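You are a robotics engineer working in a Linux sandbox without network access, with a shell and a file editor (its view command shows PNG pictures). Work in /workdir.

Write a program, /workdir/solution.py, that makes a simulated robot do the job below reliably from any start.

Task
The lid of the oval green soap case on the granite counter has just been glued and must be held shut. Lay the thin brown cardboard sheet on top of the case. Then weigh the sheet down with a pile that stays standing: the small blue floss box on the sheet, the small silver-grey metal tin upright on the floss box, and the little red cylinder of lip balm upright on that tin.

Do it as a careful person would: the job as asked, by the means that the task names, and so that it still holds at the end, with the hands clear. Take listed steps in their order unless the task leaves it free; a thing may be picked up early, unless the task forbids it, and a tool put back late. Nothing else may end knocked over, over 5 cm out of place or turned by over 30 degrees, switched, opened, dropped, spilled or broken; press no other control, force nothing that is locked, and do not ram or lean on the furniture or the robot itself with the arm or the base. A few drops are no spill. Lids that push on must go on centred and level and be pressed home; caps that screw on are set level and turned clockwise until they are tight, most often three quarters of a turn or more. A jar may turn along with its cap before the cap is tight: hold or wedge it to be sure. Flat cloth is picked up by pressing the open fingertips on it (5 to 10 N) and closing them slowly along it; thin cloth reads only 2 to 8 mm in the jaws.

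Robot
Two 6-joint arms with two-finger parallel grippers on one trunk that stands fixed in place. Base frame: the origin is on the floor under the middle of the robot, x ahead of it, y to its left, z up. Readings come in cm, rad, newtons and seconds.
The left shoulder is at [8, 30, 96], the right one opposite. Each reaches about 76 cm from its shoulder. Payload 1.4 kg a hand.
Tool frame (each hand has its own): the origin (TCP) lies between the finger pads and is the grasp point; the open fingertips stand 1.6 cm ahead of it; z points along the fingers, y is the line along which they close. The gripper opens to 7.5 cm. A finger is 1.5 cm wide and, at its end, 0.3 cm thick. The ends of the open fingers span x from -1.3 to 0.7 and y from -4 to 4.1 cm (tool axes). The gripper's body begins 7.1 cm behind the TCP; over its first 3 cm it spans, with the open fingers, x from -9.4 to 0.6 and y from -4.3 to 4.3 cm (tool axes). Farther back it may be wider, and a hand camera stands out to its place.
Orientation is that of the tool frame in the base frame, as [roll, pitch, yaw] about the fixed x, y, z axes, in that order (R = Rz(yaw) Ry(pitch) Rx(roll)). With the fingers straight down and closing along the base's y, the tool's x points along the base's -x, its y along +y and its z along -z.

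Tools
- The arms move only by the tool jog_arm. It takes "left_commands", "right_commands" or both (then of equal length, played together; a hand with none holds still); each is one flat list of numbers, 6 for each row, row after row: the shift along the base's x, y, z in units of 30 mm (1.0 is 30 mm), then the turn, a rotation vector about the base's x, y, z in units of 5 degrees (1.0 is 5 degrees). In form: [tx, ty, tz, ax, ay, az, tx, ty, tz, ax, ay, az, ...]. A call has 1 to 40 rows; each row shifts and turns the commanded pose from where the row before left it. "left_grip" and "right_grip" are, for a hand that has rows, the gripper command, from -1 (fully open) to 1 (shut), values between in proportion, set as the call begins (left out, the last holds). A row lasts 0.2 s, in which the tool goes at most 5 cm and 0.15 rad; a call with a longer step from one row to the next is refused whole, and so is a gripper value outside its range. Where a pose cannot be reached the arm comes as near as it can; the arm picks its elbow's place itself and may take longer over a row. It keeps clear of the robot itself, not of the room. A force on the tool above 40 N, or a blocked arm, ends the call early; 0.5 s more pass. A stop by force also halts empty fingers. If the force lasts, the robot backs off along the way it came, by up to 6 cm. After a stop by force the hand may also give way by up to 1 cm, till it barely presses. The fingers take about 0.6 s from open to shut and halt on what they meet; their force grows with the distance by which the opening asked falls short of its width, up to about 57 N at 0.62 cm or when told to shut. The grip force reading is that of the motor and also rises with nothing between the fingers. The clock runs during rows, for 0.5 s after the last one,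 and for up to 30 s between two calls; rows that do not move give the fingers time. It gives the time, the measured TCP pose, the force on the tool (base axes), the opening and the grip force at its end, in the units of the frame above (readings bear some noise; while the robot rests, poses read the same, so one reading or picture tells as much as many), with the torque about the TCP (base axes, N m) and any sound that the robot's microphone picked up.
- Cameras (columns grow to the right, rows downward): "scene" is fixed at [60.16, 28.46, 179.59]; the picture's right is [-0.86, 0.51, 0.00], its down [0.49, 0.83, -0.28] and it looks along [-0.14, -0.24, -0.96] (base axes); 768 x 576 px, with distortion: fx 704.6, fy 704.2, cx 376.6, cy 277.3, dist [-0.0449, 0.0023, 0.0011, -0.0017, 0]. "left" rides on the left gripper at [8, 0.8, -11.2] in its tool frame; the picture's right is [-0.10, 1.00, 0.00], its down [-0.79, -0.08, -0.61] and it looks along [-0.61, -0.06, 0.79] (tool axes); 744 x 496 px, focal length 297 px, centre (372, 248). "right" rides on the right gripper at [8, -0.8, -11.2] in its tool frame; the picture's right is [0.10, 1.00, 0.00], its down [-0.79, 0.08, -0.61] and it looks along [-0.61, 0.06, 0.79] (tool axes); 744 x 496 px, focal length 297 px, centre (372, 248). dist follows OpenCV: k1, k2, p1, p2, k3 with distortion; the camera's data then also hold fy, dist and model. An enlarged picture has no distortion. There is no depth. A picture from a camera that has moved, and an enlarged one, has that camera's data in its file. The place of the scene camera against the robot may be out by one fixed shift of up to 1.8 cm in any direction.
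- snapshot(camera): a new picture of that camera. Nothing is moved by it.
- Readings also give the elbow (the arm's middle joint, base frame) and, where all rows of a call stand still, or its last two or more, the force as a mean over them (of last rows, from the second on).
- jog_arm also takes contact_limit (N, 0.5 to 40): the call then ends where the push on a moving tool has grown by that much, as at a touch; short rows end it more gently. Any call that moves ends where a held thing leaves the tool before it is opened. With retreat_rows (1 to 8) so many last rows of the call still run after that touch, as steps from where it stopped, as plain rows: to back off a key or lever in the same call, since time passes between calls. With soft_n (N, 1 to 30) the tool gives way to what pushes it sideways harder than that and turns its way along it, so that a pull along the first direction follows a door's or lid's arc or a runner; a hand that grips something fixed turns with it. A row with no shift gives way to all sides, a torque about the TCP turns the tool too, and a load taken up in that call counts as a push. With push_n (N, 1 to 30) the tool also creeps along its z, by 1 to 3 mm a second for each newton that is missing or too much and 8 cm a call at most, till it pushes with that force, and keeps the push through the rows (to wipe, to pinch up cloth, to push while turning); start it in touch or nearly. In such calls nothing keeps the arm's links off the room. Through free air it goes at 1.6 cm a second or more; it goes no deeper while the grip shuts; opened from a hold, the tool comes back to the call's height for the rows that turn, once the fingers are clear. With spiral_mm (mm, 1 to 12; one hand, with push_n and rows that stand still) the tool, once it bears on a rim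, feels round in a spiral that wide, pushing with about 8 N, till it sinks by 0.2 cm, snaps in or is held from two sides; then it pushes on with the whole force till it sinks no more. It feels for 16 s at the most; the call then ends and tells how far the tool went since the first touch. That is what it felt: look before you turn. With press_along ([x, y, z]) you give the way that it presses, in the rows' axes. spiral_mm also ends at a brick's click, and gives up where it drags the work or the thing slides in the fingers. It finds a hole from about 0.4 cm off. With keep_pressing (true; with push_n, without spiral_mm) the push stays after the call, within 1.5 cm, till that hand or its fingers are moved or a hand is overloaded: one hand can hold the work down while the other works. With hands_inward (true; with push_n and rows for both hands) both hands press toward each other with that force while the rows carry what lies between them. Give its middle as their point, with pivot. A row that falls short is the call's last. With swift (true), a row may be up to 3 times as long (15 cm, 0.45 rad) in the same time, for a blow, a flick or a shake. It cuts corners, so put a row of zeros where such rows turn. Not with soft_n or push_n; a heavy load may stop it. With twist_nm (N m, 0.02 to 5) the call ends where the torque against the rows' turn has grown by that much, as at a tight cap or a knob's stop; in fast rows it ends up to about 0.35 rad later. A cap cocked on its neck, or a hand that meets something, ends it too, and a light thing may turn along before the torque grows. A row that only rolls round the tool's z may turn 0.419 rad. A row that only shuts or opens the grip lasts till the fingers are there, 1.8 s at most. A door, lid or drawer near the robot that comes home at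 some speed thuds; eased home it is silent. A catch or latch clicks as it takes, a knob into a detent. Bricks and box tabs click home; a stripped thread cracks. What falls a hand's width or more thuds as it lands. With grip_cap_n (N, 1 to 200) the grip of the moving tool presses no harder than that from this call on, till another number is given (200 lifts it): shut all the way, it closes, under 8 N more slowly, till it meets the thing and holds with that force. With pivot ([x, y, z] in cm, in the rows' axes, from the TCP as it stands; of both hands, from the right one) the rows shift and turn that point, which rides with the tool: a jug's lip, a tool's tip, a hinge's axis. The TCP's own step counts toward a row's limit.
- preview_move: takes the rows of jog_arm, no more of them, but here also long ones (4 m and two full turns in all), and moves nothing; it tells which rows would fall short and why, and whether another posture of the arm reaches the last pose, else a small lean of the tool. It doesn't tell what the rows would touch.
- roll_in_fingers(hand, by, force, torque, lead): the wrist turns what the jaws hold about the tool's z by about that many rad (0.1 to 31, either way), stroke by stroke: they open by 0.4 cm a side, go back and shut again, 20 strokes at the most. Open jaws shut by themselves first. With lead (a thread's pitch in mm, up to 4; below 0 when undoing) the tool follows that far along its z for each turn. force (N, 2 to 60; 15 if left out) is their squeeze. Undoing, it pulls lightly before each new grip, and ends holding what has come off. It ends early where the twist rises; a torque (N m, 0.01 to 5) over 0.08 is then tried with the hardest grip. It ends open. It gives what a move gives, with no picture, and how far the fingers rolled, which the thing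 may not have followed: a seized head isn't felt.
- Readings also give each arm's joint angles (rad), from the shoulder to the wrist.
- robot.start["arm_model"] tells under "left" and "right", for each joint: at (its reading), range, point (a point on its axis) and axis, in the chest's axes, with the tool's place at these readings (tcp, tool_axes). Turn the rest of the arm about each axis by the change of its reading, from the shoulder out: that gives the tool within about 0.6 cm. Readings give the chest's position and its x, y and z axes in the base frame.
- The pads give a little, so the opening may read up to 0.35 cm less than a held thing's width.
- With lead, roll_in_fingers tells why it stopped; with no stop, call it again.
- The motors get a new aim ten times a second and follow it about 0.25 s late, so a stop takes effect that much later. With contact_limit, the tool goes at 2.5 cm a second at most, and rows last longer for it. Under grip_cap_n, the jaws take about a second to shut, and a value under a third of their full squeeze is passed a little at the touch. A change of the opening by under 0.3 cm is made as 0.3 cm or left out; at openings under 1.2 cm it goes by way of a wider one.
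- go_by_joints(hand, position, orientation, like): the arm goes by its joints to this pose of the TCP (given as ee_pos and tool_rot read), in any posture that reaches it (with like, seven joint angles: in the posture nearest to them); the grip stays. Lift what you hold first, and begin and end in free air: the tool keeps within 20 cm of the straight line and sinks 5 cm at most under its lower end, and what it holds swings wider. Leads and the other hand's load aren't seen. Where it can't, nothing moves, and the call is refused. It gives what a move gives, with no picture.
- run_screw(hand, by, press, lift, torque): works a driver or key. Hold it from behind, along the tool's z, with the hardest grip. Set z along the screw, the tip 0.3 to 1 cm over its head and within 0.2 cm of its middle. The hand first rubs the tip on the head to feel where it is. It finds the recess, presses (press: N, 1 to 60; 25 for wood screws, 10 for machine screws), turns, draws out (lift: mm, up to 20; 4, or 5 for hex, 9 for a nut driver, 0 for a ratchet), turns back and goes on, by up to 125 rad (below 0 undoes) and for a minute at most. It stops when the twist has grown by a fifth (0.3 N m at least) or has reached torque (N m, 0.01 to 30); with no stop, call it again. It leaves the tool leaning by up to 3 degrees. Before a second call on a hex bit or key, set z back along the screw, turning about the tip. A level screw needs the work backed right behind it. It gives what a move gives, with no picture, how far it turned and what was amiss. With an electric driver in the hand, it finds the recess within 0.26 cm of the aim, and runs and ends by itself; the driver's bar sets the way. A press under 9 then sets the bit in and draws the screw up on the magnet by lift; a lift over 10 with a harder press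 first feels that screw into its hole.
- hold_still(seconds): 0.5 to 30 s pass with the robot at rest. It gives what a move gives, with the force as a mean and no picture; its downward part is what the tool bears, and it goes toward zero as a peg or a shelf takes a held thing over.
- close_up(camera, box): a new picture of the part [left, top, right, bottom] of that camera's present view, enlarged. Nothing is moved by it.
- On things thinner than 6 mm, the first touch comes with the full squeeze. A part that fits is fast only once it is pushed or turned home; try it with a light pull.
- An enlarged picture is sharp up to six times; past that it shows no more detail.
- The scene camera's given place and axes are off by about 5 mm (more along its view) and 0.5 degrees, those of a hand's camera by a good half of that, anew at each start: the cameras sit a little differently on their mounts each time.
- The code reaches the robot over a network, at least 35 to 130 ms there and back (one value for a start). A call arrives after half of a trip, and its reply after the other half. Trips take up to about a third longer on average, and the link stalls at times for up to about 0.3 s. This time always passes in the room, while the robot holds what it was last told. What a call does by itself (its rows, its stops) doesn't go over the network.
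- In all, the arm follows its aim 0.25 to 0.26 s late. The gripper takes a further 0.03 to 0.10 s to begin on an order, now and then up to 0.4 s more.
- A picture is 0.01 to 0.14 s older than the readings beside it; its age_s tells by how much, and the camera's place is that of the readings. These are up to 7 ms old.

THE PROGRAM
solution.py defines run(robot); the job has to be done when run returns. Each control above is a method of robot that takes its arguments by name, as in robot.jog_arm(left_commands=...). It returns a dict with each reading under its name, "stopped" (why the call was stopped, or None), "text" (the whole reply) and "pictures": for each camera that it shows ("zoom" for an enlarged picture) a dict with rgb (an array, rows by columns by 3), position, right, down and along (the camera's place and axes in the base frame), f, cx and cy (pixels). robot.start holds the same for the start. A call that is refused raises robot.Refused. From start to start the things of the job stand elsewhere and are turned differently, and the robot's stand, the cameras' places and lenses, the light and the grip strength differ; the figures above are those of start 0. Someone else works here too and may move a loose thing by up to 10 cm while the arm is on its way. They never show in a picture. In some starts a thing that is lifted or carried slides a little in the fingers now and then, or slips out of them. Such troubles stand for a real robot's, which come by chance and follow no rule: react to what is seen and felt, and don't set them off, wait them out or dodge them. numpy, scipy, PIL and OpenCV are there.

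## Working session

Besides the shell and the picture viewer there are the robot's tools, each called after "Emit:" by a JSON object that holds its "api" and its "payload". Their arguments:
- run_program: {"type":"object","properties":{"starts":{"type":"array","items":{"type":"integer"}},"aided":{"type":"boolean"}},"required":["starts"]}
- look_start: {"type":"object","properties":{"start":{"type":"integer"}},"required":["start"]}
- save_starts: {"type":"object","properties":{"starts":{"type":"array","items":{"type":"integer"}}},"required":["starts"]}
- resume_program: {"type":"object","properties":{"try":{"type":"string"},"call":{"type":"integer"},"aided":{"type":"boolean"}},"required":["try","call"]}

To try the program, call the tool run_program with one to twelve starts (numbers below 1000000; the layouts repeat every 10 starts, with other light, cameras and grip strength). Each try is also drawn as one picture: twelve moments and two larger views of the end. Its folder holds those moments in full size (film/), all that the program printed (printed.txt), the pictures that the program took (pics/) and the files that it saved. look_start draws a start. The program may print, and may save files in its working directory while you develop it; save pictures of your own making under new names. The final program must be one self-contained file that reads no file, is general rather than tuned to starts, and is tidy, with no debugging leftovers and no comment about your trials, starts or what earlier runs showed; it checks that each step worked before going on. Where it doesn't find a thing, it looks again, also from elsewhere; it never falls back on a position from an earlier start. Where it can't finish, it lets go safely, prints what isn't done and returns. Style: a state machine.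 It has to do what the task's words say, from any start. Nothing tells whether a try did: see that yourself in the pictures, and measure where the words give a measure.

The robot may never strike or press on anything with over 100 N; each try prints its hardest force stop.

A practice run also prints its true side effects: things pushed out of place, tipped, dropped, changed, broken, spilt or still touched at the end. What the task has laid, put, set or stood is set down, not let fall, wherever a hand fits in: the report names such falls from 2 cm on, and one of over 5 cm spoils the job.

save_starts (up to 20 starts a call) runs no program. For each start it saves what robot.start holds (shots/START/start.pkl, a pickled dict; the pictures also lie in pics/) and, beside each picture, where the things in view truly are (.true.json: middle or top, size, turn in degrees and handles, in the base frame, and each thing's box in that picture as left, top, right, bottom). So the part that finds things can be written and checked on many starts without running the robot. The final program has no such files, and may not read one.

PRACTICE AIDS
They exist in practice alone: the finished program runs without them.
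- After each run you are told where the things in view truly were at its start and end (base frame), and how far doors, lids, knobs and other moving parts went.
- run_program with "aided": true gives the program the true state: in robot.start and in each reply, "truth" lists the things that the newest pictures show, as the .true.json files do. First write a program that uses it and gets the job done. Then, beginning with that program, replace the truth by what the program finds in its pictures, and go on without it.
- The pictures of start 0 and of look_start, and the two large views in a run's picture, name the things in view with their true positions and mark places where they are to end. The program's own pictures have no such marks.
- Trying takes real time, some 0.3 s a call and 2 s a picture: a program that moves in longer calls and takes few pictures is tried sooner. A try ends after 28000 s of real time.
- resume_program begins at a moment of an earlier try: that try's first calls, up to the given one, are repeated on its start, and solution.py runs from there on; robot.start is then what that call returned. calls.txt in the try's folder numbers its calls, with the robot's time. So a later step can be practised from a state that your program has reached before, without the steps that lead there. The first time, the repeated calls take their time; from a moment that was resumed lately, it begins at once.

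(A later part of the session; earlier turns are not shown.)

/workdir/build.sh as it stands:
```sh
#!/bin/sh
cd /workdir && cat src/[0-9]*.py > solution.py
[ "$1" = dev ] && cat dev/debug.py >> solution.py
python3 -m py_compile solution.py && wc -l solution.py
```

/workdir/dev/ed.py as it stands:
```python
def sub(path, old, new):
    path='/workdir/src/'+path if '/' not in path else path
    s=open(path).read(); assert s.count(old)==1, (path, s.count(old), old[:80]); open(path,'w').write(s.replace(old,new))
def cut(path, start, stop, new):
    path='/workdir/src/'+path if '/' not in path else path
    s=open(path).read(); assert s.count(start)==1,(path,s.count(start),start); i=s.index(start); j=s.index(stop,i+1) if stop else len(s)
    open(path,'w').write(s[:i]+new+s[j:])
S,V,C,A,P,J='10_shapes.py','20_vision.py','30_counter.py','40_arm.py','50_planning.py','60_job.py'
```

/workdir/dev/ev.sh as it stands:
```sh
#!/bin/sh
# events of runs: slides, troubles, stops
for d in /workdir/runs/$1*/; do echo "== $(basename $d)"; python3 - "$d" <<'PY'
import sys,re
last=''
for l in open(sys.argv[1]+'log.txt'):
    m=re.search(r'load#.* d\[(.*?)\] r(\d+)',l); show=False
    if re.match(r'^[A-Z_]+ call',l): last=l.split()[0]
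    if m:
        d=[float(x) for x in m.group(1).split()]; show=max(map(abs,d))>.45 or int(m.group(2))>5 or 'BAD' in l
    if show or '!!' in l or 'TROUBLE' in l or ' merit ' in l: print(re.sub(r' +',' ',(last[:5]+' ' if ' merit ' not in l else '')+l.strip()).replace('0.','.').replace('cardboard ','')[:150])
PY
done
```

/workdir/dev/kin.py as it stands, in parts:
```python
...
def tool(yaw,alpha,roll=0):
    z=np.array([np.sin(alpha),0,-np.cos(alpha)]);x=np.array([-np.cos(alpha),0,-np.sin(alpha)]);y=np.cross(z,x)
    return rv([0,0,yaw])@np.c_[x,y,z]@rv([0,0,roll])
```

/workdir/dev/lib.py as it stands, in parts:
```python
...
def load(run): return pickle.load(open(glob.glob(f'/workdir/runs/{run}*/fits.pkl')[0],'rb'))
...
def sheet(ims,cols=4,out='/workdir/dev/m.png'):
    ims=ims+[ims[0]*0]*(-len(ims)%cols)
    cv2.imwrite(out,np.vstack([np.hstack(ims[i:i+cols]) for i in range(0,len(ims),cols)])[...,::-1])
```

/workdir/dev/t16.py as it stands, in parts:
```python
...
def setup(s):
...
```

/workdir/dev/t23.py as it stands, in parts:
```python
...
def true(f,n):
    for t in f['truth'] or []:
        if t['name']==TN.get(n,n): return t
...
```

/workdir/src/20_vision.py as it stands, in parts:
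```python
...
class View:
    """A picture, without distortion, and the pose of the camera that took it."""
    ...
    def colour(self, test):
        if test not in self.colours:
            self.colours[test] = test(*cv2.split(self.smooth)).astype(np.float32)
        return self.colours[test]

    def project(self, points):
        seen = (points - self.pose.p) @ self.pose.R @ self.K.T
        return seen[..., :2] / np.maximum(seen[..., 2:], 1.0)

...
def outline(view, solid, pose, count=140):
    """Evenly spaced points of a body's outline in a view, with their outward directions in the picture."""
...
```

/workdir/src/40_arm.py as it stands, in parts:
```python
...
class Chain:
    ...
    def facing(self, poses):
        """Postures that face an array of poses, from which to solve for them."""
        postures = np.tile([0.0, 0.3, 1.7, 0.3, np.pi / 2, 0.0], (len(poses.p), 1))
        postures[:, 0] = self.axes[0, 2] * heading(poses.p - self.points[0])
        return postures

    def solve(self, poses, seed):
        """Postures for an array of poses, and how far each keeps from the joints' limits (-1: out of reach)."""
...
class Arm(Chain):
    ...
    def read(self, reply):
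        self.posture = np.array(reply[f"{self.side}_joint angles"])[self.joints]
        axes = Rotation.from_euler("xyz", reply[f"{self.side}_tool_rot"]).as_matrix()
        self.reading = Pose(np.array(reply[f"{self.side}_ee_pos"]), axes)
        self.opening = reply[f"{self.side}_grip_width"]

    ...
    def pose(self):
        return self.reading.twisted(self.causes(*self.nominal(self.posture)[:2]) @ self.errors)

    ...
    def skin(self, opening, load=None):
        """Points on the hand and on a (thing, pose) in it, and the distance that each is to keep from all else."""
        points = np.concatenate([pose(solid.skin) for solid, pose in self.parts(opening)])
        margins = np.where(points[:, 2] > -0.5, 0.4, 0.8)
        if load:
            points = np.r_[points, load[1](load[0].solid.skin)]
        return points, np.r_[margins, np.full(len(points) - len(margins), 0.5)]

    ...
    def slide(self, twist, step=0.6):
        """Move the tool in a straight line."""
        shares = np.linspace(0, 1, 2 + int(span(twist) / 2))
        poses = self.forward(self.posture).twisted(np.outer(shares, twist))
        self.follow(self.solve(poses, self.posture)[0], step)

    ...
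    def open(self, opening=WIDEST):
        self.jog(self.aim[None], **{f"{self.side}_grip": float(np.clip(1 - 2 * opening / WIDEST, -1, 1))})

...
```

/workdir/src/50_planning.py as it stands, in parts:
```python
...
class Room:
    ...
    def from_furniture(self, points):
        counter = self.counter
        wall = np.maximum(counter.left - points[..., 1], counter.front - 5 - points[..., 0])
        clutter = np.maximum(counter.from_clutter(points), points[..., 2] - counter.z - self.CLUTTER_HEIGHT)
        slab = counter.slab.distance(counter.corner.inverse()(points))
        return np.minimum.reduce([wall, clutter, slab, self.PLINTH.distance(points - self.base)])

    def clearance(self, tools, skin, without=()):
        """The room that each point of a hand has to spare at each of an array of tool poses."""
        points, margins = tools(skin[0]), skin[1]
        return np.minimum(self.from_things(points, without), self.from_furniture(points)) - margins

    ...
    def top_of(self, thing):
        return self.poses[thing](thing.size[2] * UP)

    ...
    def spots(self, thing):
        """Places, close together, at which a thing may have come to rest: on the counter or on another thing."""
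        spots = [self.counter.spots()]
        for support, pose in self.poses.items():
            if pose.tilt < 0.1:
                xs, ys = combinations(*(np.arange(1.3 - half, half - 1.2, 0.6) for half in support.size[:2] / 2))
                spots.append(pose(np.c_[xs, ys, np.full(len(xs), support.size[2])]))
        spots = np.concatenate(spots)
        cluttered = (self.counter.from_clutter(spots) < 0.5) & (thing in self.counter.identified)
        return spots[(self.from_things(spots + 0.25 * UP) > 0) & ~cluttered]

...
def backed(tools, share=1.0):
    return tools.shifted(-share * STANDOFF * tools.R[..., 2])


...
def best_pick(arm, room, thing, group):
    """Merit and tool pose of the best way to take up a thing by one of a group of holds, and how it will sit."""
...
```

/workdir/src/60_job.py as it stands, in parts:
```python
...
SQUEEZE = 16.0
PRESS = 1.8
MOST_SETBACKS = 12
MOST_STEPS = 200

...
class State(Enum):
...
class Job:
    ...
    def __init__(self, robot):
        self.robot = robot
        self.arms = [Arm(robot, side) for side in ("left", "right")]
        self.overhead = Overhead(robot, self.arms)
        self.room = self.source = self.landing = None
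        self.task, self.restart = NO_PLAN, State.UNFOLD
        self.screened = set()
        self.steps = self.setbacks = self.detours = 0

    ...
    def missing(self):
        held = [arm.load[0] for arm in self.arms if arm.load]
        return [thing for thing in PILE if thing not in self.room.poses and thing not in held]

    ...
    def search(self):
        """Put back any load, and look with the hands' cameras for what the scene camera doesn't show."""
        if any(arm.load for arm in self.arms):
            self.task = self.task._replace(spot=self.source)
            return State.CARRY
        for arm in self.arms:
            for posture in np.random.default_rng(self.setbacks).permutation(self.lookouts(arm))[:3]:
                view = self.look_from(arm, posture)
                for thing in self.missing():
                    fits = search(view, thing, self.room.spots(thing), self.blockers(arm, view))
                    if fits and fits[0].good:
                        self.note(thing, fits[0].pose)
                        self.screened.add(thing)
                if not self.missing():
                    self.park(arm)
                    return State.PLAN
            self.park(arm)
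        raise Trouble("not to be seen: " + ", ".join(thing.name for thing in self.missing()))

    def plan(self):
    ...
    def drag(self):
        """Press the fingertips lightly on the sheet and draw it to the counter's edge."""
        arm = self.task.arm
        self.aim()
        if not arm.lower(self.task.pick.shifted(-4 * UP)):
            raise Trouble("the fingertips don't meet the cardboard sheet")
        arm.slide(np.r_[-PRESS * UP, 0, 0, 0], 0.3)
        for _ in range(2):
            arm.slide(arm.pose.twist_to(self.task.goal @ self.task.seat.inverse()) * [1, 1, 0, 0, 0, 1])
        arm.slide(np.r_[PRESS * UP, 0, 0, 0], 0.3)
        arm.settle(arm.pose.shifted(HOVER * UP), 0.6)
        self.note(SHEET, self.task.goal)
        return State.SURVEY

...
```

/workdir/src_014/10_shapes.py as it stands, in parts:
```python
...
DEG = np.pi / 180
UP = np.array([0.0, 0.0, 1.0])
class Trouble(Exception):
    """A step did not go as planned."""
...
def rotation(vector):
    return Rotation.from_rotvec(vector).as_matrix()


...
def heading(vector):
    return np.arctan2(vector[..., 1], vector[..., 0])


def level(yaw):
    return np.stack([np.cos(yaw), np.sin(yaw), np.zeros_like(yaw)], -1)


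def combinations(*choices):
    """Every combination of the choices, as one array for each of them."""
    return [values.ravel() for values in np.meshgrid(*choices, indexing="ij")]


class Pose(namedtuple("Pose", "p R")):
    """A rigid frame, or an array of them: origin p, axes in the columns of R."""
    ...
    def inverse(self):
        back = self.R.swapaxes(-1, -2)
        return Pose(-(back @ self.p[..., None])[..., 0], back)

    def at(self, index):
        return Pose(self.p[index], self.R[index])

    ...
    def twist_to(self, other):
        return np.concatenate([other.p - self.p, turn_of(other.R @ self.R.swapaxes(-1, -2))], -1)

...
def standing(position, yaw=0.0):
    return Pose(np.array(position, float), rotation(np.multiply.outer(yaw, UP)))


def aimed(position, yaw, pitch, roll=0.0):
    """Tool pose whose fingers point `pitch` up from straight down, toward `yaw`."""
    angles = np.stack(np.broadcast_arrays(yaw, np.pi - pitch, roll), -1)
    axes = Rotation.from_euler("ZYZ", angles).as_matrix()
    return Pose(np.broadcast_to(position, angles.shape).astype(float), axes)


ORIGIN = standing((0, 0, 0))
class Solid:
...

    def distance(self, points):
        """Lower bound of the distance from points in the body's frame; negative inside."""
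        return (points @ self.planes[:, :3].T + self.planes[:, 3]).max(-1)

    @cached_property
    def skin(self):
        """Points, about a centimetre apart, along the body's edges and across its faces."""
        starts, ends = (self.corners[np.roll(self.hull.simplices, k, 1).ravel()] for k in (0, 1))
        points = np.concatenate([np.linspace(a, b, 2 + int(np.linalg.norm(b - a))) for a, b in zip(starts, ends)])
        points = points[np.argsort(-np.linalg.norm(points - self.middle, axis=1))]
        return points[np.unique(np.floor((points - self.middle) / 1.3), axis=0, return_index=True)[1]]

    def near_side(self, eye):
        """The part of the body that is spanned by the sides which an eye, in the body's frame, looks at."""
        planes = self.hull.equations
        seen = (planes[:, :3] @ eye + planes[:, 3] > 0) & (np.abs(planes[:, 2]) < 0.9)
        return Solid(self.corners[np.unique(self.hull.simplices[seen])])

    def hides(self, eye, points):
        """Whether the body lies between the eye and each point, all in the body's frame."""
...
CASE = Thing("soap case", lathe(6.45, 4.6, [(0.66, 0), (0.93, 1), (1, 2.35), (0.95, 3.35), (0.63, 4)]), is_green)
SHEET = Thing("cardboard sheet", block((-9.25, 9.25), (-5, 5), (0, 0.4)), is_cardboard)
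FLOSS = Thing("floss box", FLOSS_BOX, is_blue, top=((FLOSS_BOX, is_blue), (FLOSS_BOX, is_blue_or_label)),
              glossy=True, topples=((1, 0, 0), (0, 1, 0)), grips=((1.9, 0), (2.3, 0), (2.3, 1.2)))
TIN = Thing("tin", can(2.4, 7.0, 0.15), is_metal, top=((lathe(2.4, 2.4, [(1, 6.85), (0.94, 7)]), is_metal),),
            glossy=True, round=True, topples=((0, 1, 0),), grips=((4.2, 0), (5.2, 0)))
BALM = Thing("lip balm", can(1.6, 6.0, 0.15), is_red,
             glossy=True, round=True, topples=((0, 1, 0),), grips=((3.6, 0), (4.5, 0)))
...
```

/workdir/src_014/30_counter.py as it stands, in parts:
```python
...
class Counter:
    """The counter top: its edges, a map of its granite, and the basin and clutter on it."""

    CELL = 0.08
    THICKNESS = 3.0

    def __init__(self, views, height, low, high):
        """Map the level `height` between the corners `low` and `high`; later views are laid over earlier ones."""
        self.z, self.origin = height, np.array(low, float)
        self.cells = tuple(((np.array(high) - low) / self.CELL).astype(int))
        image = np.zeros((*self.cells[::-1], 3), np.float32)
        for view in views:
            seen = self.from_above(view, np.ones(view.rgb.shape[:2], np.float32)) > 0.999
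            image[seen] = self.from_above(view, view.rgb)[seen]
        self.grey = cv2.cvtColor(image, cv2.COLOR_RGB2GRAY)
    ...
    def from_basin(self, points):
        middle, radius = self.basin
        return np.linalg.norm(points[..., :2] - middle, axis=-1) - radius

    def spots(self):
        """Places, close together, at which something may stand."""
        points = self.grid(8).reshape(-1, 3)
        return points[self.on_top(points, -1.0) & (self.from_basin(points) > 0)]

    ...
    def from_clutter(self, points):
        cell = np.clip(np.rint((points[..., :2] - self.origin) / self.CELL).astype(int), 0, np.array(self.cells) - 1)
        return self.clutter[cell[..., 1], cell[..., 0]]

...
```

```bash
cd /workdir && dev/ev.sh 015 | cut -c1-135 | awk '!s[$0]++' | head -60; grep -h "^  base" runs/015*/log.txt; for s in 105 109 3; do grep -A16 "^DRAG" runs/015_start$s/log.txt | grep "slide\|DRAG" | cut -c1-110; done
```

```text
== 015_start105
sheet right merit -2.44 yaw 20 pitch 78 spot [56.98 -1.25 89.45] grip [-5. 5. 1.1]
GRASP !! HOOK [ 5.43 -.46 3. ]
sheet left merit -3.05 yaw -13 pitch 25 spot None grip [.14 .64 3. ]
sheet right merit -2.62 yaw -1 pitch 78 spot [56.98 -1.25 89.45] grip [-7.5 5. 1.1]
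GRASP load#227 t=223 at [32.9 -.2 89.3] d[ .6 -.1 .1] r1 e.82 c.97 tilt 11 w.34 g2.6 true 11 [-1.3 -.3 -.3]
CARRY load#228 t=226 at [33.6 -4.9 91.6] d[ .5 -.3 . ] r5 e.94 c.98 tilt 16 w.34 g2.8 true 16 [-1.2 -.4 -. ]
floss box left merit -.90 yaw -15 pitch 50 spot [57.03 -1.16 89.85] grip [. . 2.3]
tin left merit -.26 yaw -30 pitch 55 spot [57.06 -1.27 92.85] grip [. . 4.2]
GRASP load#491 t=364 at [45.7 26.2 92. ] d[-.1 .1 -1.2] r1 e.73 c.77 tilt 1 w4.7 g13.3 true 1 [-1.3 .1 -.4]
CARRY !! stopped stopped in row 9 (left hand): the held thing left the tool; the commanded pose is now the measured one
CARRY !! at [ 45.55 23.66 10.66] opening 2.66 over counter 15.2
CARRY TROUBLE the left arm was stopped: stopped in row 9 (left hand): the held thing left the tool; the commanded pose is now the measu
tin left merit -1.89 yaw 90 pitch 55 spot [4.48 8.28 85.45] grip [. . 4.2]
REACH TROUBLE the tin is no longer where it was
tin left merit -2.68 yaw 90 pitch 55 spot [4.48 8.28 85.45] grip [. . 4.2]
REACH TROUBLE no camera shows the tin
tin left merit -3.75 yaw 90 pitch 55 spot [46.88 33.88 85.45] grip [. . 5.2]
tin left merit -4.51 yaw 90 pitch 55 spot [4.48 8.28 85.45] grip [. . 4.2]
tin left merit -5.42 yaw 80 pitch 60 spot [4.48 8.28 85.45] grip [. . 4.2]
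tin left merit -5.73 yaw 90 pitch 55 spot [44.96 32.6 85.45] grip [. . 5.2]
tin left merit -6.72 yaw 90 pitch 55 spot [46.88 33.88 85.45] grip [. . 5.2]
tin left merit -7.13 yaw 80 pitch 60 spot [4.48 8.28 85.45] grip [. . 5.2]
tin left merit -7.89 yaw 90 pitch 55 spot [4.48 8.28 85.45] grip [. . 4.2]
tin left merit -8.37 yaw 80 pitch 60 spot [4.48 8.28 85.45] grip [. . 4.2]
== 015_start109
sheet right merit -1.62 yaw -1 pitch 78 spot [69. -5.39 89.7 ] grip [-7.5 5. 1.1]
GRASP load#107 t=126 at [49.2 -6.2 89.6] d[ .6 -.2 -.1] r1 e.98 c.99 tilt 11 w.34 g15.4 true 10 [-1.5 -.8 -.2]
GRASP !! HOOK [ 4.15 -3.15 3. ]
sheet right merit -2.38 yaw 8 pitch 40 spot None grip [-.17 .98 2.79]
sheet right merit -1.64 yaw -3 pitch 78 spot [69. -5.39 89.7 ] grip [-7.5 5. 1.1]
floss box left merit -1.65 yaw -11 pitch 85 spot [57.44 5.4 85.7 ] grip [1.2 . 2.3]
GRASP load#349 t=332 at [58. 31.4 89.5] d[-. . .4] r0 e.89 c.14 BAD tilt 1 w6.16 g14.2 true 1 [-1.4 -.9 -.1]
CARRY load#350 t=336 at [54.5 3. 96.9] d[ .1 -. .5] r0 e.88 c1.00 tilt 0 w6.16 g14.4 true 0 [-1.2 -.9 -.1]
SET_D load#404 t=356 at [56.3 5.2 87.9] d[-. -. .3] r0 e.38 c.00 BAD tilt 1 w6.16 g14.3 true 1 [-1.4 -.7 .2]
floss box right merit -.96 yaw 4 pitch 65 spot [68.97 -5.32 9.1 ] grip [. . 2.3]
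tin right merit -.76 yaw 30 pitch 80 spot [68.94 -5.48 93.1 ] grip [. . 4.2]
GRASP load#568 t=464 at [55.1 21. 92.1] d[. . .5] r0 e.54 c.61 tilt 0 w4.71 g13.0 true 0 [-1.4 -.7 .5]
CARRY load#599 t=479 at [ 69. -5.4 10.1] d[ . . -.8] r0 e.59 c.68 tilt 0 w4.71 g12.7 true 0 [-1.4 -1.1 -.5]
lip balm right merit -.52 yaw 30 pitch 80 spot [ 68.98 -5.72 10.1 ] grip [. . 3.6]
ALIGN load#740 t=547 at [ 69.3 -5.7 105.6] d[-.2 -.1 .2] r6 e.97 c.96 tilt 6 w3.06 g12.9 true 4 [-1.3 -1. -.3]
== 015_start3
sheet right merit -2.07 yaw 10 pitch 78 spot [68.38 .29 88.59] grip [-7.5 5. 1.1]
GRASP !! HOOK [ 4.21 -.75 3. ]
sheet right merit -2.20 yaw 4 pitch 78 spot [68.37 .28 88.59] grip [-7.5 5. 1.1]
CARRY load#186 t=174 at [55.4 -6.7 94.9] d[ .6 -. -.1] r4 e.84 c.99 tilt 11 w.36 g15.6 true 12 [ 2.1 .4 -1.2]
floss box left merit -.91 yaw 41 pitch 65 spot [68.72 .21 88.99] grip [. . 2.3]
tin left merit -1.23 yaw 0 pitch 65 spot [68.16 .2 91.99] grip [. . 5.2]
tin left merit -.59 yaw 30 pitch 70 spot [68.16 .2 91.99] grip [. . 4.2]
lip balm right merit -.41 yaw 30 pitch 75 spot [68.35 -.35 98.99] grip [. . 3.6]
  base [-1.74 -0.03 -0.32] [array([-1.25,  0.07, -0.51]), array([-2.23, -0.14, -0.13])] [array([-1.22, -0.25, -0.55])]
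  base [-2.22 -0.41  0.32] [array([-2.74, -0.23,  0.3 ]), array([-1.7 , -0.59,  0.33])] [array([-1.4 , -0.89, -0.3 ])]
  base [ 1.7   0.54 -0.73] [array([ 1.43,  0.57, -0.87]), array([ 1.97,  0.5 , -0.59])] [array([ 2.3 ,  0.43, -1.41])]
DRAG call 95 t=165
     slide [ 0.07 -0.08 -1.2 ] [-0.1 -0.  -0.1] got [ 0.1  -0.23 -0.55] [-0.2 -0.3 -0.1] F[ 0 -1  4]
     slide [ 0.01  0.06 -1.2 ] [ 0.1  0.1 -0. ] got [ 0.05  0.07 -0.08] [-0.1 -0.2  0.1] F[ 2 -3 10]
     slide [-0.  -0.  -1.8] [0. 0. 0.] got [ 0.01  0.03 -0.09] [-0.2 -0.5  0.1] F[ 0  0 12]
     slide [-4.98  0.07  0.  ] [0.  0.  0.6] got [-2.31 -0.58  0.09] [-1.9 -5.9  1.3] F[ 4 -1  4]
     slide [-2.67  0.65  0.  ] [ 0.   0.  -0.7] got [-2.6   0.35 -0.02] [-0.5 -0.3 -0.7] F[ 4 -2  3]
     slide [0.  0.  1.8] [0. 0. 0.] got [-1.91  0.82  0.11] [ 2.2  5.2 -0.2] F[ 2 -2 -1]
     slide [0.  0.  3.5] [0. 0. 0.] got [-0.53  0.46  2.98] [0.9 1.5 0. ] F[ 1  0 -3]
DRAG call 98 t=174
     slide [-0.06 -0.07 -1.2 ] [-0.1  0.1 -0. ] got [ 0.32  0.04 -0.76] [ 0.  -0.9 -0.3] F[4 3 4]
     slide [-0.25 -0.09 -1.2 ] [-0.1  0.6  0.1] got [ 0.15  0.03 -0.08] [ 0.5 -0.9 -0. ] F[3 3 6]
     slide [-0.  -0.  -1.8] [0. 0. 0.] got [ 0.4   0.1  -0.08] [ 0.3 -1.3 -0.3] F[2 2 7]
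     slide [-4.95 -0.33  0.  ] [-0.   0.   2.3] got [-3.99 -0.31  0.04] [ 1.1 -2.3  2.1] F[6 3 2]
     slide [-0.96 -0.02  0.  ] [-0.   0.   0.3] got [-0.97 -0.09 -0.01] [-0.1  0.   0.1] F[6 3 2]
     slide [0.  0.  1.8] [0. 0. 0.] got [-1.16 -0.5   0.1 ] [-1.6  3.3  0.3] F[ 0  1 -1]
     slide [0.  0.  3.5] [0. 0. 0.] got [-0.46 -0.22  2.89] [-0.8  1.3  0. ] F[ 1  0 -2]
     slide [0.46 0.22 0.61] [ 0.8 -1.3 -0. ] got [0.53 0.33 0.81] [ 1.  -1.3  0.2] F[ 1  0 -2]
```

View /workdir/runs/015_start105/film.png

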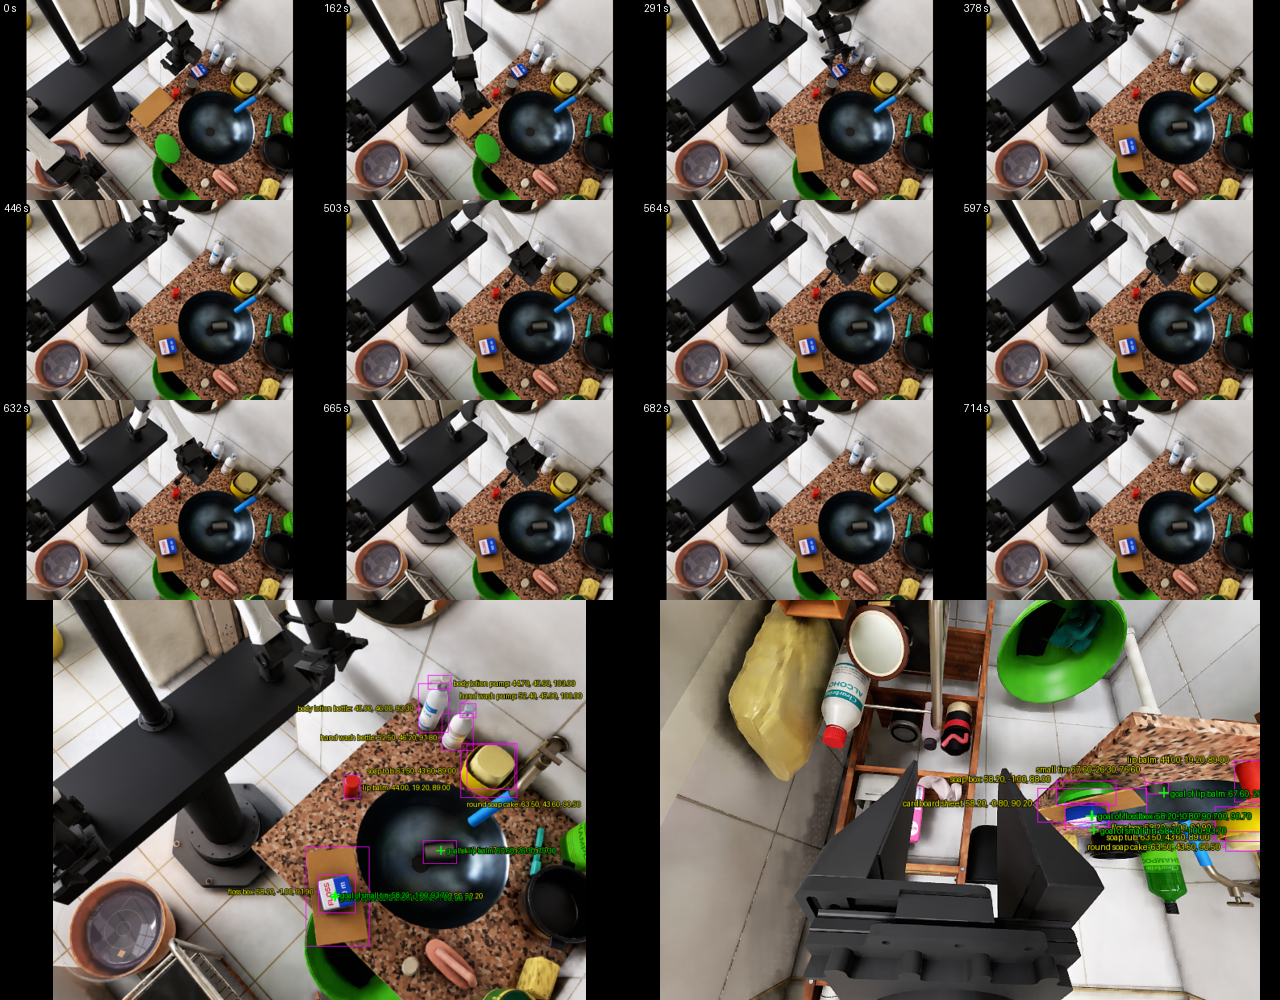

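```bash
cd /workdir && grep -h "load#" runs/01[45]*/log.txt | grep -o "w[0-9.]* g[0-9.]*" | awk '{w=substr($1,2)+0; g=substr($2,2)+0; k=sprintf("w%.0f g%d",w,int(g/4)*4); c[k]++} END{for(k in c) printf "%s:%d  ",k,c[k]; print ""}'; sed -n '/left the tool/,$p' runs/015_start105/log.txt | grep "^[A-Z]\|tinx1" | head -24 | cut -c1-120; python3 - <<'E'
exec(open('/workdir/dev/lib.py').read())
F=load('015_start105')
print([t for t in F[-1]['truth'] if t['name']=='small tin'])
k=[i for i,f in enumerate(F) if f['kind']=='scene']
first=[i for i in k if F[i]['state']=='survey'][:1] or k[:1]
a=View(F[k[0]]['picture']); s=[i for i in k if F[i]['state']=='survey']; b=View(F[s[-1]]['picture'])
d=np.linalg.norm(cv2.GaussianBlur(a.rgb.astype(np.float32)-b.rgb,(0,0),1.0),axis=-1)
crop=lambda im:cv2.resize(im[130:480,320:700],None,fx=1.3,fy=1.3,interpolation=cv2.INTER_CUBIC)
g=lambda m:np.dstack([np.clip(m,0,255).astype(np.uint8)]*3)
print(np.percentile(d,[50,75,90,95]))
sheet([crop(b.rgb),crop(g(d*6)),crop(g(255*b.colour(is_metal)))],3)
E
```

```text
w6 g12:58  w5 g8:19  w0 g16:18  w6 g16:9  w3 g12:35  w6 g8:11  w5 g12:79  w3 g8:8  w3 g16:5  w0 g20:18  w0 g12:35  
RECOVER call 251 t=368
   fit#503 zoom tinx1 d[-0.03  0.16  0.  ] r[0. 0. 0.] e0.19 c1.00 v1.00 GONE
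   fit#504 zoom tinx1 d[ 0.05 -0.03  0.  ] r[0. 0. 0.] e0.49 c0.64 v1.00
   fit#505 zoom tinx1 d[-0.12  0.94  0.  ] r[ 0. -0.  8.] e0.47 c0.82 v0.48
SURVEY call 258 t=373
   fit#507 zoom tinx1 d[ 0. -0.  0.] r[0. 0. 0.] e0.47 c0.63 v1.00
PLAN call 263 t=378
REACH call 263 t=378
   fit#519 hand tinx1 d[ 0.83 -0.25 -0.13] r[0. 0. 0.] e0.18 c0.59 v1.00 GONE
RECOVER call 267 t=396
SURVEY call 273 t=404
   fit#526 zoom tinx1 d[-0. -0.  0.] r[0. 0. 0.] e0.44 c0.63 v1.00
PLAN call 278 t=410
REACH call 278 t=410
   fit#538 hand tinx1 d[ 0.56  0.14 -0.06] r[0. 0. 0.] e0.26 c0.61 v1.00 BAD
   fit#549 hand tinx1 d[1.17 0.51 0.06] r[0. 0. 0.] e0.25 c0.82 v1.00 BAD
   fit#560 hand tinx1 d[ 0.4  -0.05  0.17] r[0. 0. 0.] e0.37 c0.79 v1.00 BAD
RECOVER call 288 t=434
SURVEY call 294 t=439
   fit#567 zoom tinx1 d[0. 0. 0.] r[0. 0. 0.] e0.47 c0.63 v1.00
PLAN call 299 t=446
REACH call 299 t=446
   fit#579 hand tinx1 d[ 0.97 -0.09 -0.24] r[0. 0. 0.] e0.23 c0.61 v1.00 BAD
   fit#590 hand tinx1 d[ 1.01  0.15 -0.21] r[0. 0. 0.] e0.27 c0.74 v1.00 BAD
[{'name': 'small tin', 'centre': [67.6, 26.3, 76.6], 'size': [4.8, 4.8, 7.0], 'yaw': -96.0, 'tilt': 104, 'foot_top_z': [73.0, 80.1]}]Traceback (most recent call last):
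  File "<stdin>", line 6, in <module>
IndexError: list index out of range
```

View /workdir/dev/m.png

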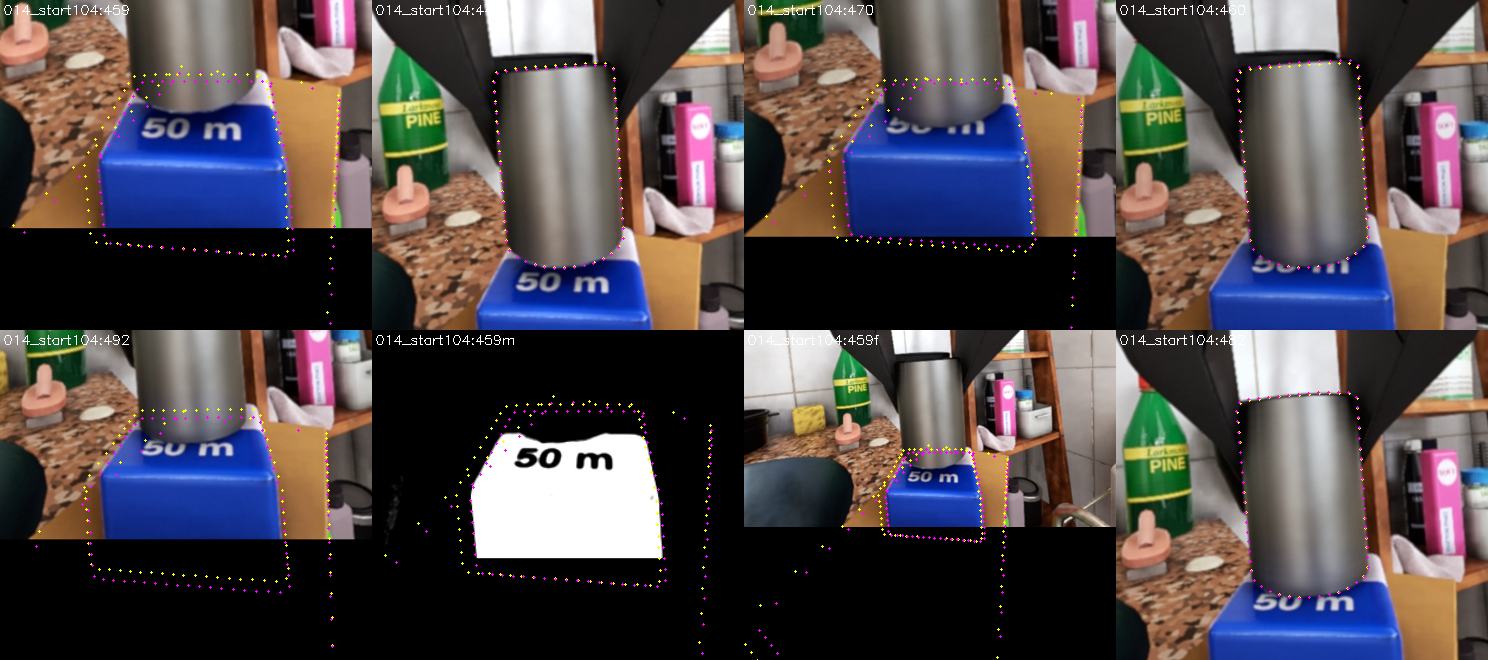

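```bash
cd /workdir && sed -i "s/\.replace('0\.','\.')/.replace(' 0.',' .').replace('-0.','-.')/" dev/ev.sh && ls runs/015_start105/pics | grep -v json | sed 's/.*_//' | sort | uniq -c; python3 - <<'E'
exec(open('/workdir/dev/lib.py').read())
F=load('015_start105')
k=[i for i,f in enumerate(F) if f['kind']=='scene']
s=[i for i in k if F[i]['state']=='recover']
a=View(F[k[0]]['picture']); b=View(F[s[-1]]['picture'])
d=np.linalg.norm(cv2.GaussianBlur(a.rgb.astype(np.float32)-b.rgb,(0,0),1.0),axis=-1)
crop=lambda im:cv2.resize(im[130:480,320:700],None,fx=1.25,fy=1.25,interpolation=cv2.INTER_CUBIC)
g=lambda m:np.dstack([np.clip(m,0,255).astype(np.uint8)]*3)
print(np.percentile(d,[50,75,90,95]))
f=F[507]; p=Pose(*f['fit'][0]); im=b.rgb.copy()
for u in b.project(outline(b,TIN.solid,p,40)[0]): cv2.circle(im,tuple(np.rint(u).astype(int)),1,(255,0,255),-1)
print(p.p)
sheet([crop(im),crop(g(d*6)),crop(g(255*b.colour(is_metal)))],3)
E
```

```text
     54 left.png
     26 right.png
     91 scene.png
    109 zoom.png
[  2.07  13.78  46.23 130.04]
[45.04 42.14 85.45]
```

View /workdir/dev/m.png

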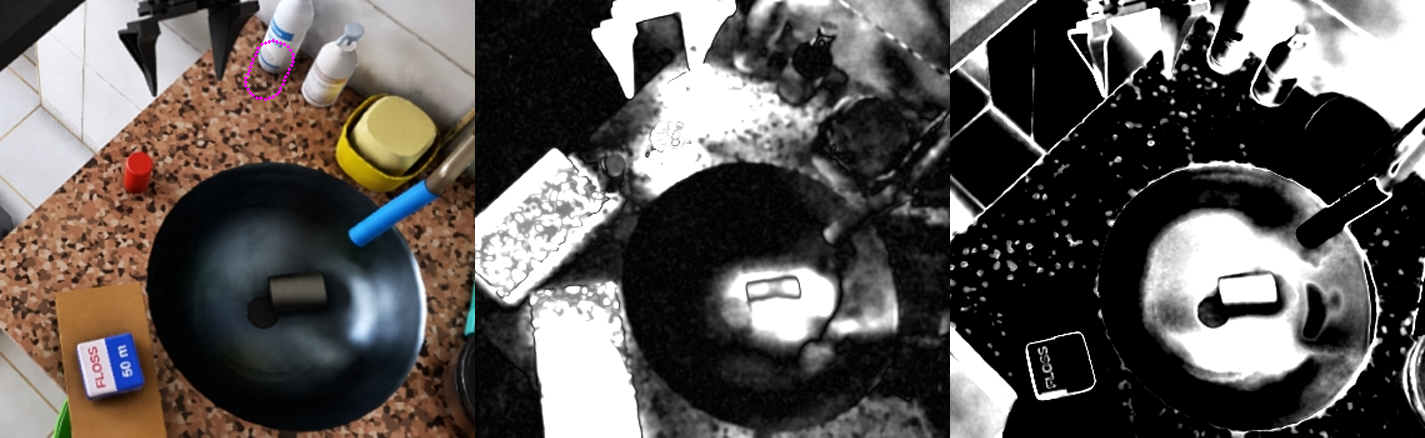

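```bash
cd /workdir && cat > /tmp/e3.py <<'E'
exec(open('/workdir/dev/ed.py').read())
sub(C,'''    THICKNESS = 3.0
''','''    THICKNESS = 3.0
    BASIN_DEPTH = 12.6
''')
sub(C,'''    def spots(self):
        """Places, close together, at which something may stand."""
''','''    def distance(self, points):
        """About how far points are from the slab and from the bowl, half an ellipsoid, that is let into it."""
        outside, height = self.from_basin(points), points[..., 2] - self.z
        solid = np.minimum(self.slab.distance(self.corner.inverse()(points)), np.maximum(outside - 2, height))
        hollow = 1 - np.hypot(1 + outside / self.basin[1], np.minimum(height, 0) / self.BASIN_DEPTH)
        return np.maximum(solid, self.BASIN_DEPTH * hollow)

    def beds(self):
        """Frames, close together, on the gentle slopes of the bowl, a little above it as a small thing's foot is."""
        middle, radius = self.basin
        offsets = np.c_[tuple(combinations(*[np.arange(-9, 9, 0.6)] * 2))]
        offsets = offsets[np.hypot(*offsets.T) < 9]
        depths = self.BASIN_DEPTH * np.sqrt(1 - (offsets ** 2).sum(1) / radius ** 2)
        slopes = np.c_[offsets, 0 * depths] * (self.BASIN_DEPTH / radius) ** 2 / depths[:, None]
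        return Pose(np.c_[middle + offsets, self.z - depths + 0.3], rotation(np.cross(slopes, UP)))

    def spots(self):
        """Places on the counter, close together, at which something may stand."""
''')
sub(P,'''        slab = counter.slab.distance(counter.corner.inverse()(points))
        return np.minimum.reduce([wall, clutter, slab, self.PLINTH''','''        return np.minimum.reduce([wall, clutter, counter.distance(points), self.PLINTH''')
E
python3 /tmp/e3.py && cat > dev/t30.py <<'E'
exec(open('/workdir/dev/t16.py').read())
def holds2(thing,lo,hi):
    yaws = np.arange(0, 360, 10 if thing.round else 90) * DEG
    for (height, back), pitch, end in product(thing.grips[:1], np.arange(lo,hi+1,10) * DEG, (ORIGIN, thing.flip)):
        back = max(back, 2.3 - thing.size[0] / 2)
        yield pitch,end @ aimed(height * UP - back * level(yaws), yaws, pitch)
th=TIN if sys.argv[1]=='tin' else BALM
for s in (5,3,0,4,8,9):
    arms,room,S=setup(s); C=room.counter; C.basin=(C.basin[0],16.5)
    room.poses[SHEET]=standing(room.top_of(CASE),-.8); room.poses[FLOSS]=standing(room.top_of(SHEET),0); beds=C.beds(); line=f'{s} x{C.basin[0][0]:.0f} y{C.basin[0][1]:.0f}:'
    for yaw in (0,30,60,90,120,150):
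        k=np.argmin(np.linalg.norm(beds.p[:,:2]-C.basin[0]-2*level(yaw*DEG)[:2],axis=1))
        room.poses[th]=beds.at(k)@standing((0,0,0),yaw*DEG)@th.rests[1]
        res={}
        for a in arms:
            for pitch,g in holds2(th,60,140):
                m,pick,seat=best_pick(a,room,th,g); key=pitch>101*DEG
                if m>res.get(key,(-np.inf,))[0]: res[key]=(m,a.side[0],round(pitch/DEG))
        line+=f" |{yaw} "+' '.join(f"{v[1]}{v[2]}:{v[0]:.1f}" for k,v in sorted(res.items()))
    print(line)
E
python3 dev/t30.py tin > /tmp/a.txt & python3 dev/t30.py balm > /tmp/b.txt; wait; cat /tmp/a.txt /tmp/b.txt; python3 - <<'E'
exec(open('/workdir/dev/t16.py').read())
arms,room,S=setup(0); print(np.degrees(arms[0].low),np.degrees(arms[0].high))
for s in range(10):
    T={t['name']:t for t in json.load(open(f'/workdir/shots/{s}/pics/000_scene.true.json'))['things']}; print(s,T['cardboard sheet']['centre'][:2],end=' ')
E
```

```text
5 x66 y22: |0  |30  |60  |90  |120  |150 
3 x71 y22: |0  |30  |60  |90  |120  |150 
0 x81 y17: |0  |30  |60  |90  |120  |150 
4 x76 y32: |0  |30  |60  |90  |120  |150 
8 x76 y27: |0  |30  |60  |90  |120  |150 
9 x81 y17: |0  |30  |60  |90  |120  |150 
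5 x66 y22: |0  |30  |60  |90  |120  |150 
3 x71 y22: |0  |30  |60  |90  |120  |150 
0 x81 y17: |0  |30  |60  |90  |120  |150 
4 x76 y32: |0  |30  |60  |90  |120  |150 
8 x76 y27: |0  |30  |60  |90  |120  |150 
9 x81 y17: |0  |30  |60  |90  |120  |150 
[-146.3  -86.3   31.   -86.3    3.7 -116.3] [171.3 116.3 173.3  86.3 176.3 116.3]
0 [55.5, 3.2] 1 [45.5, 18.2] 2 [45.5, 3.2] 3 [45.5, 8.2] 4 [50.5, 18.2] 5 [40.5, 8.2] 6 [40.5, 8.2] 7 [45.5, 13.2] 8 [50.5, 13.2] 9 [55.5, 3.2] 
```

```bash
cd /workdir && python3 - <<'E'
exec(open('/workdir/dev/t16.py').read())
arms,room,S=setup(5); a=arms[0]; C=room.counter; C.basin=(C.basin[0],16.5); print(a.points, a.tool.p)
sk=a.skin(7.2); tips=sk[0][:,2]>-.5
for x,y in ((66,22),(71,22),(76,27),(81,17)):
    P=np.arange(0,61,10.)
    t=aimed(np.tile((x,y,76.3),(len(P),1)),0*P+heading(np.array([x-8,y-30])),P*DEG); q,sl=a.solve(t,a.facing(t)); print(x,y,'slack',sl.round(2))
for roll in (0,90,-90):
    t=aimed(np.tile((*C.basin[0],76.3),(len(P),1)),0*P,P*DEG,roll*DEG); c=np.min([room.clearance(backed(t,k),sk) for k in (0,.3,.6,1)],0); print(roll,'tips',c[:,tips].min(1),'rest',c[:,~tips].min(1))
E
```

```text
[[  6.   30.   91.9]
 [  8.   30.   96. ]
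 [ 11.6  30.  122.2]
 [ 34.9  29.9 112.5]
 [ 38.9  29.8 105.2]
 [ 35.   29.8 101.6]] [30.6 29.8 88.5]
66 22 slack [-1.  -1.  -1.   0.1  0.6  0.9  1. ]
71 22 slack [-1.  -1.  -1.  -1.  -1.   0.5  0.7]
76 27 slack [-1.  -1.  -1.  -1.  -1.  -1.   0.3]
81 17 slack [-1. -1. -1. -1. -1. -1. -1.]
0 tips [0.6 0.6 0.6 0.6 0.7 0.8 1. ] rest [ 2.   2.3  0.8 -1.2 -2.2 -3.5 -4.2]
90 tips [ 0.6  0.1 -0.4 -0.8 -1.1 -1.3 -1.4] rest [ 2.   1.2  0.2 -0.7 -1.7 -2.7 -3.6]
-90 tips [ 0.6  0.1 -0.4 -0.8 -1.1 -1.3 -1.4] rest [ 2.   1.2  0.2 -0.7 -2.  -2.7 -3.6]
```

```bash
cd /workdir && cat > /tmp/e4.py <<'E'
exec(open('/workdir/dev/ed.py').read())
sub(C,'    BASIN_DEPTH = 12.6\n','')
cut(C,'    def distance(self, points):','    def spots(self):','')
sub(P,'''        return np.minimum.reduce([wall, clutter, counter.distance(points), self.PLINTH''','''        slab = counter.slab.distance(counter.corner.inverse()(points))
        return np.minimum.reduce([wall, clutter, slab, self.PLINTH''')
sub(P,'''        cluttered = (self.counter.from_clutter(spots) < 0.5) & (thing in self.counter.identified)
''','''        cluttered = (self.counter.from_clutter(spots) < 0.2 + 0.4 * min(thing.size)) & (thing in self.counter.identified)
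''')
sub(J,'''        for _ in range(2):
            arm.slide(arm.pose.twist_to(self.task.goal @ self.task.seat.inverse()) * [1, 1, 0, 0, 0, 1])
''','''        arm.slide(way * [1, 1, 0, 0, 0, 1])
''')
sub(J,'''        arm.slide(np.r_[-PRESS * UP, 0, 0, 0], 0.3)
''','''        way = arm.pose.twist_to(self.task.goal @ self.task.seat.inverse())
        arm.slide(np.r_[-PRESS * UP, 0, 0, 0], 0.3)
''')
sub(J,'PRESS = 1.8','PRESS = 1.5')
sub(J,'self.steps = self.setbacks = self.detours = 0','self.steps = self.setbacks = self.detours = self.vain_searches = 0')
sub(J,'''        raise Trouble("not to be seen: " + ", ".join(thing.name for thing in self.missing()))
''','''        print("Not to be seen:", ", ".join(thing.name for thing in self.missing()))
        self.vain_searches += 1
        return State.SURVEY if self.vain_searches < MOST_SEARCHES else State.GIVE_UP
''')
sub(J,'np.random.default_rng(self.setbacks)','np.random.default_rng(self.steps)')
sub(J,'MOST_SETBACKS = 12\n','MOST_SEARCHES = 2\nMOST_SETBACKS = 12\n')
E
python3 /tmp/e4.py && ./build.sh dev
```

```text
1897 solution.py
```

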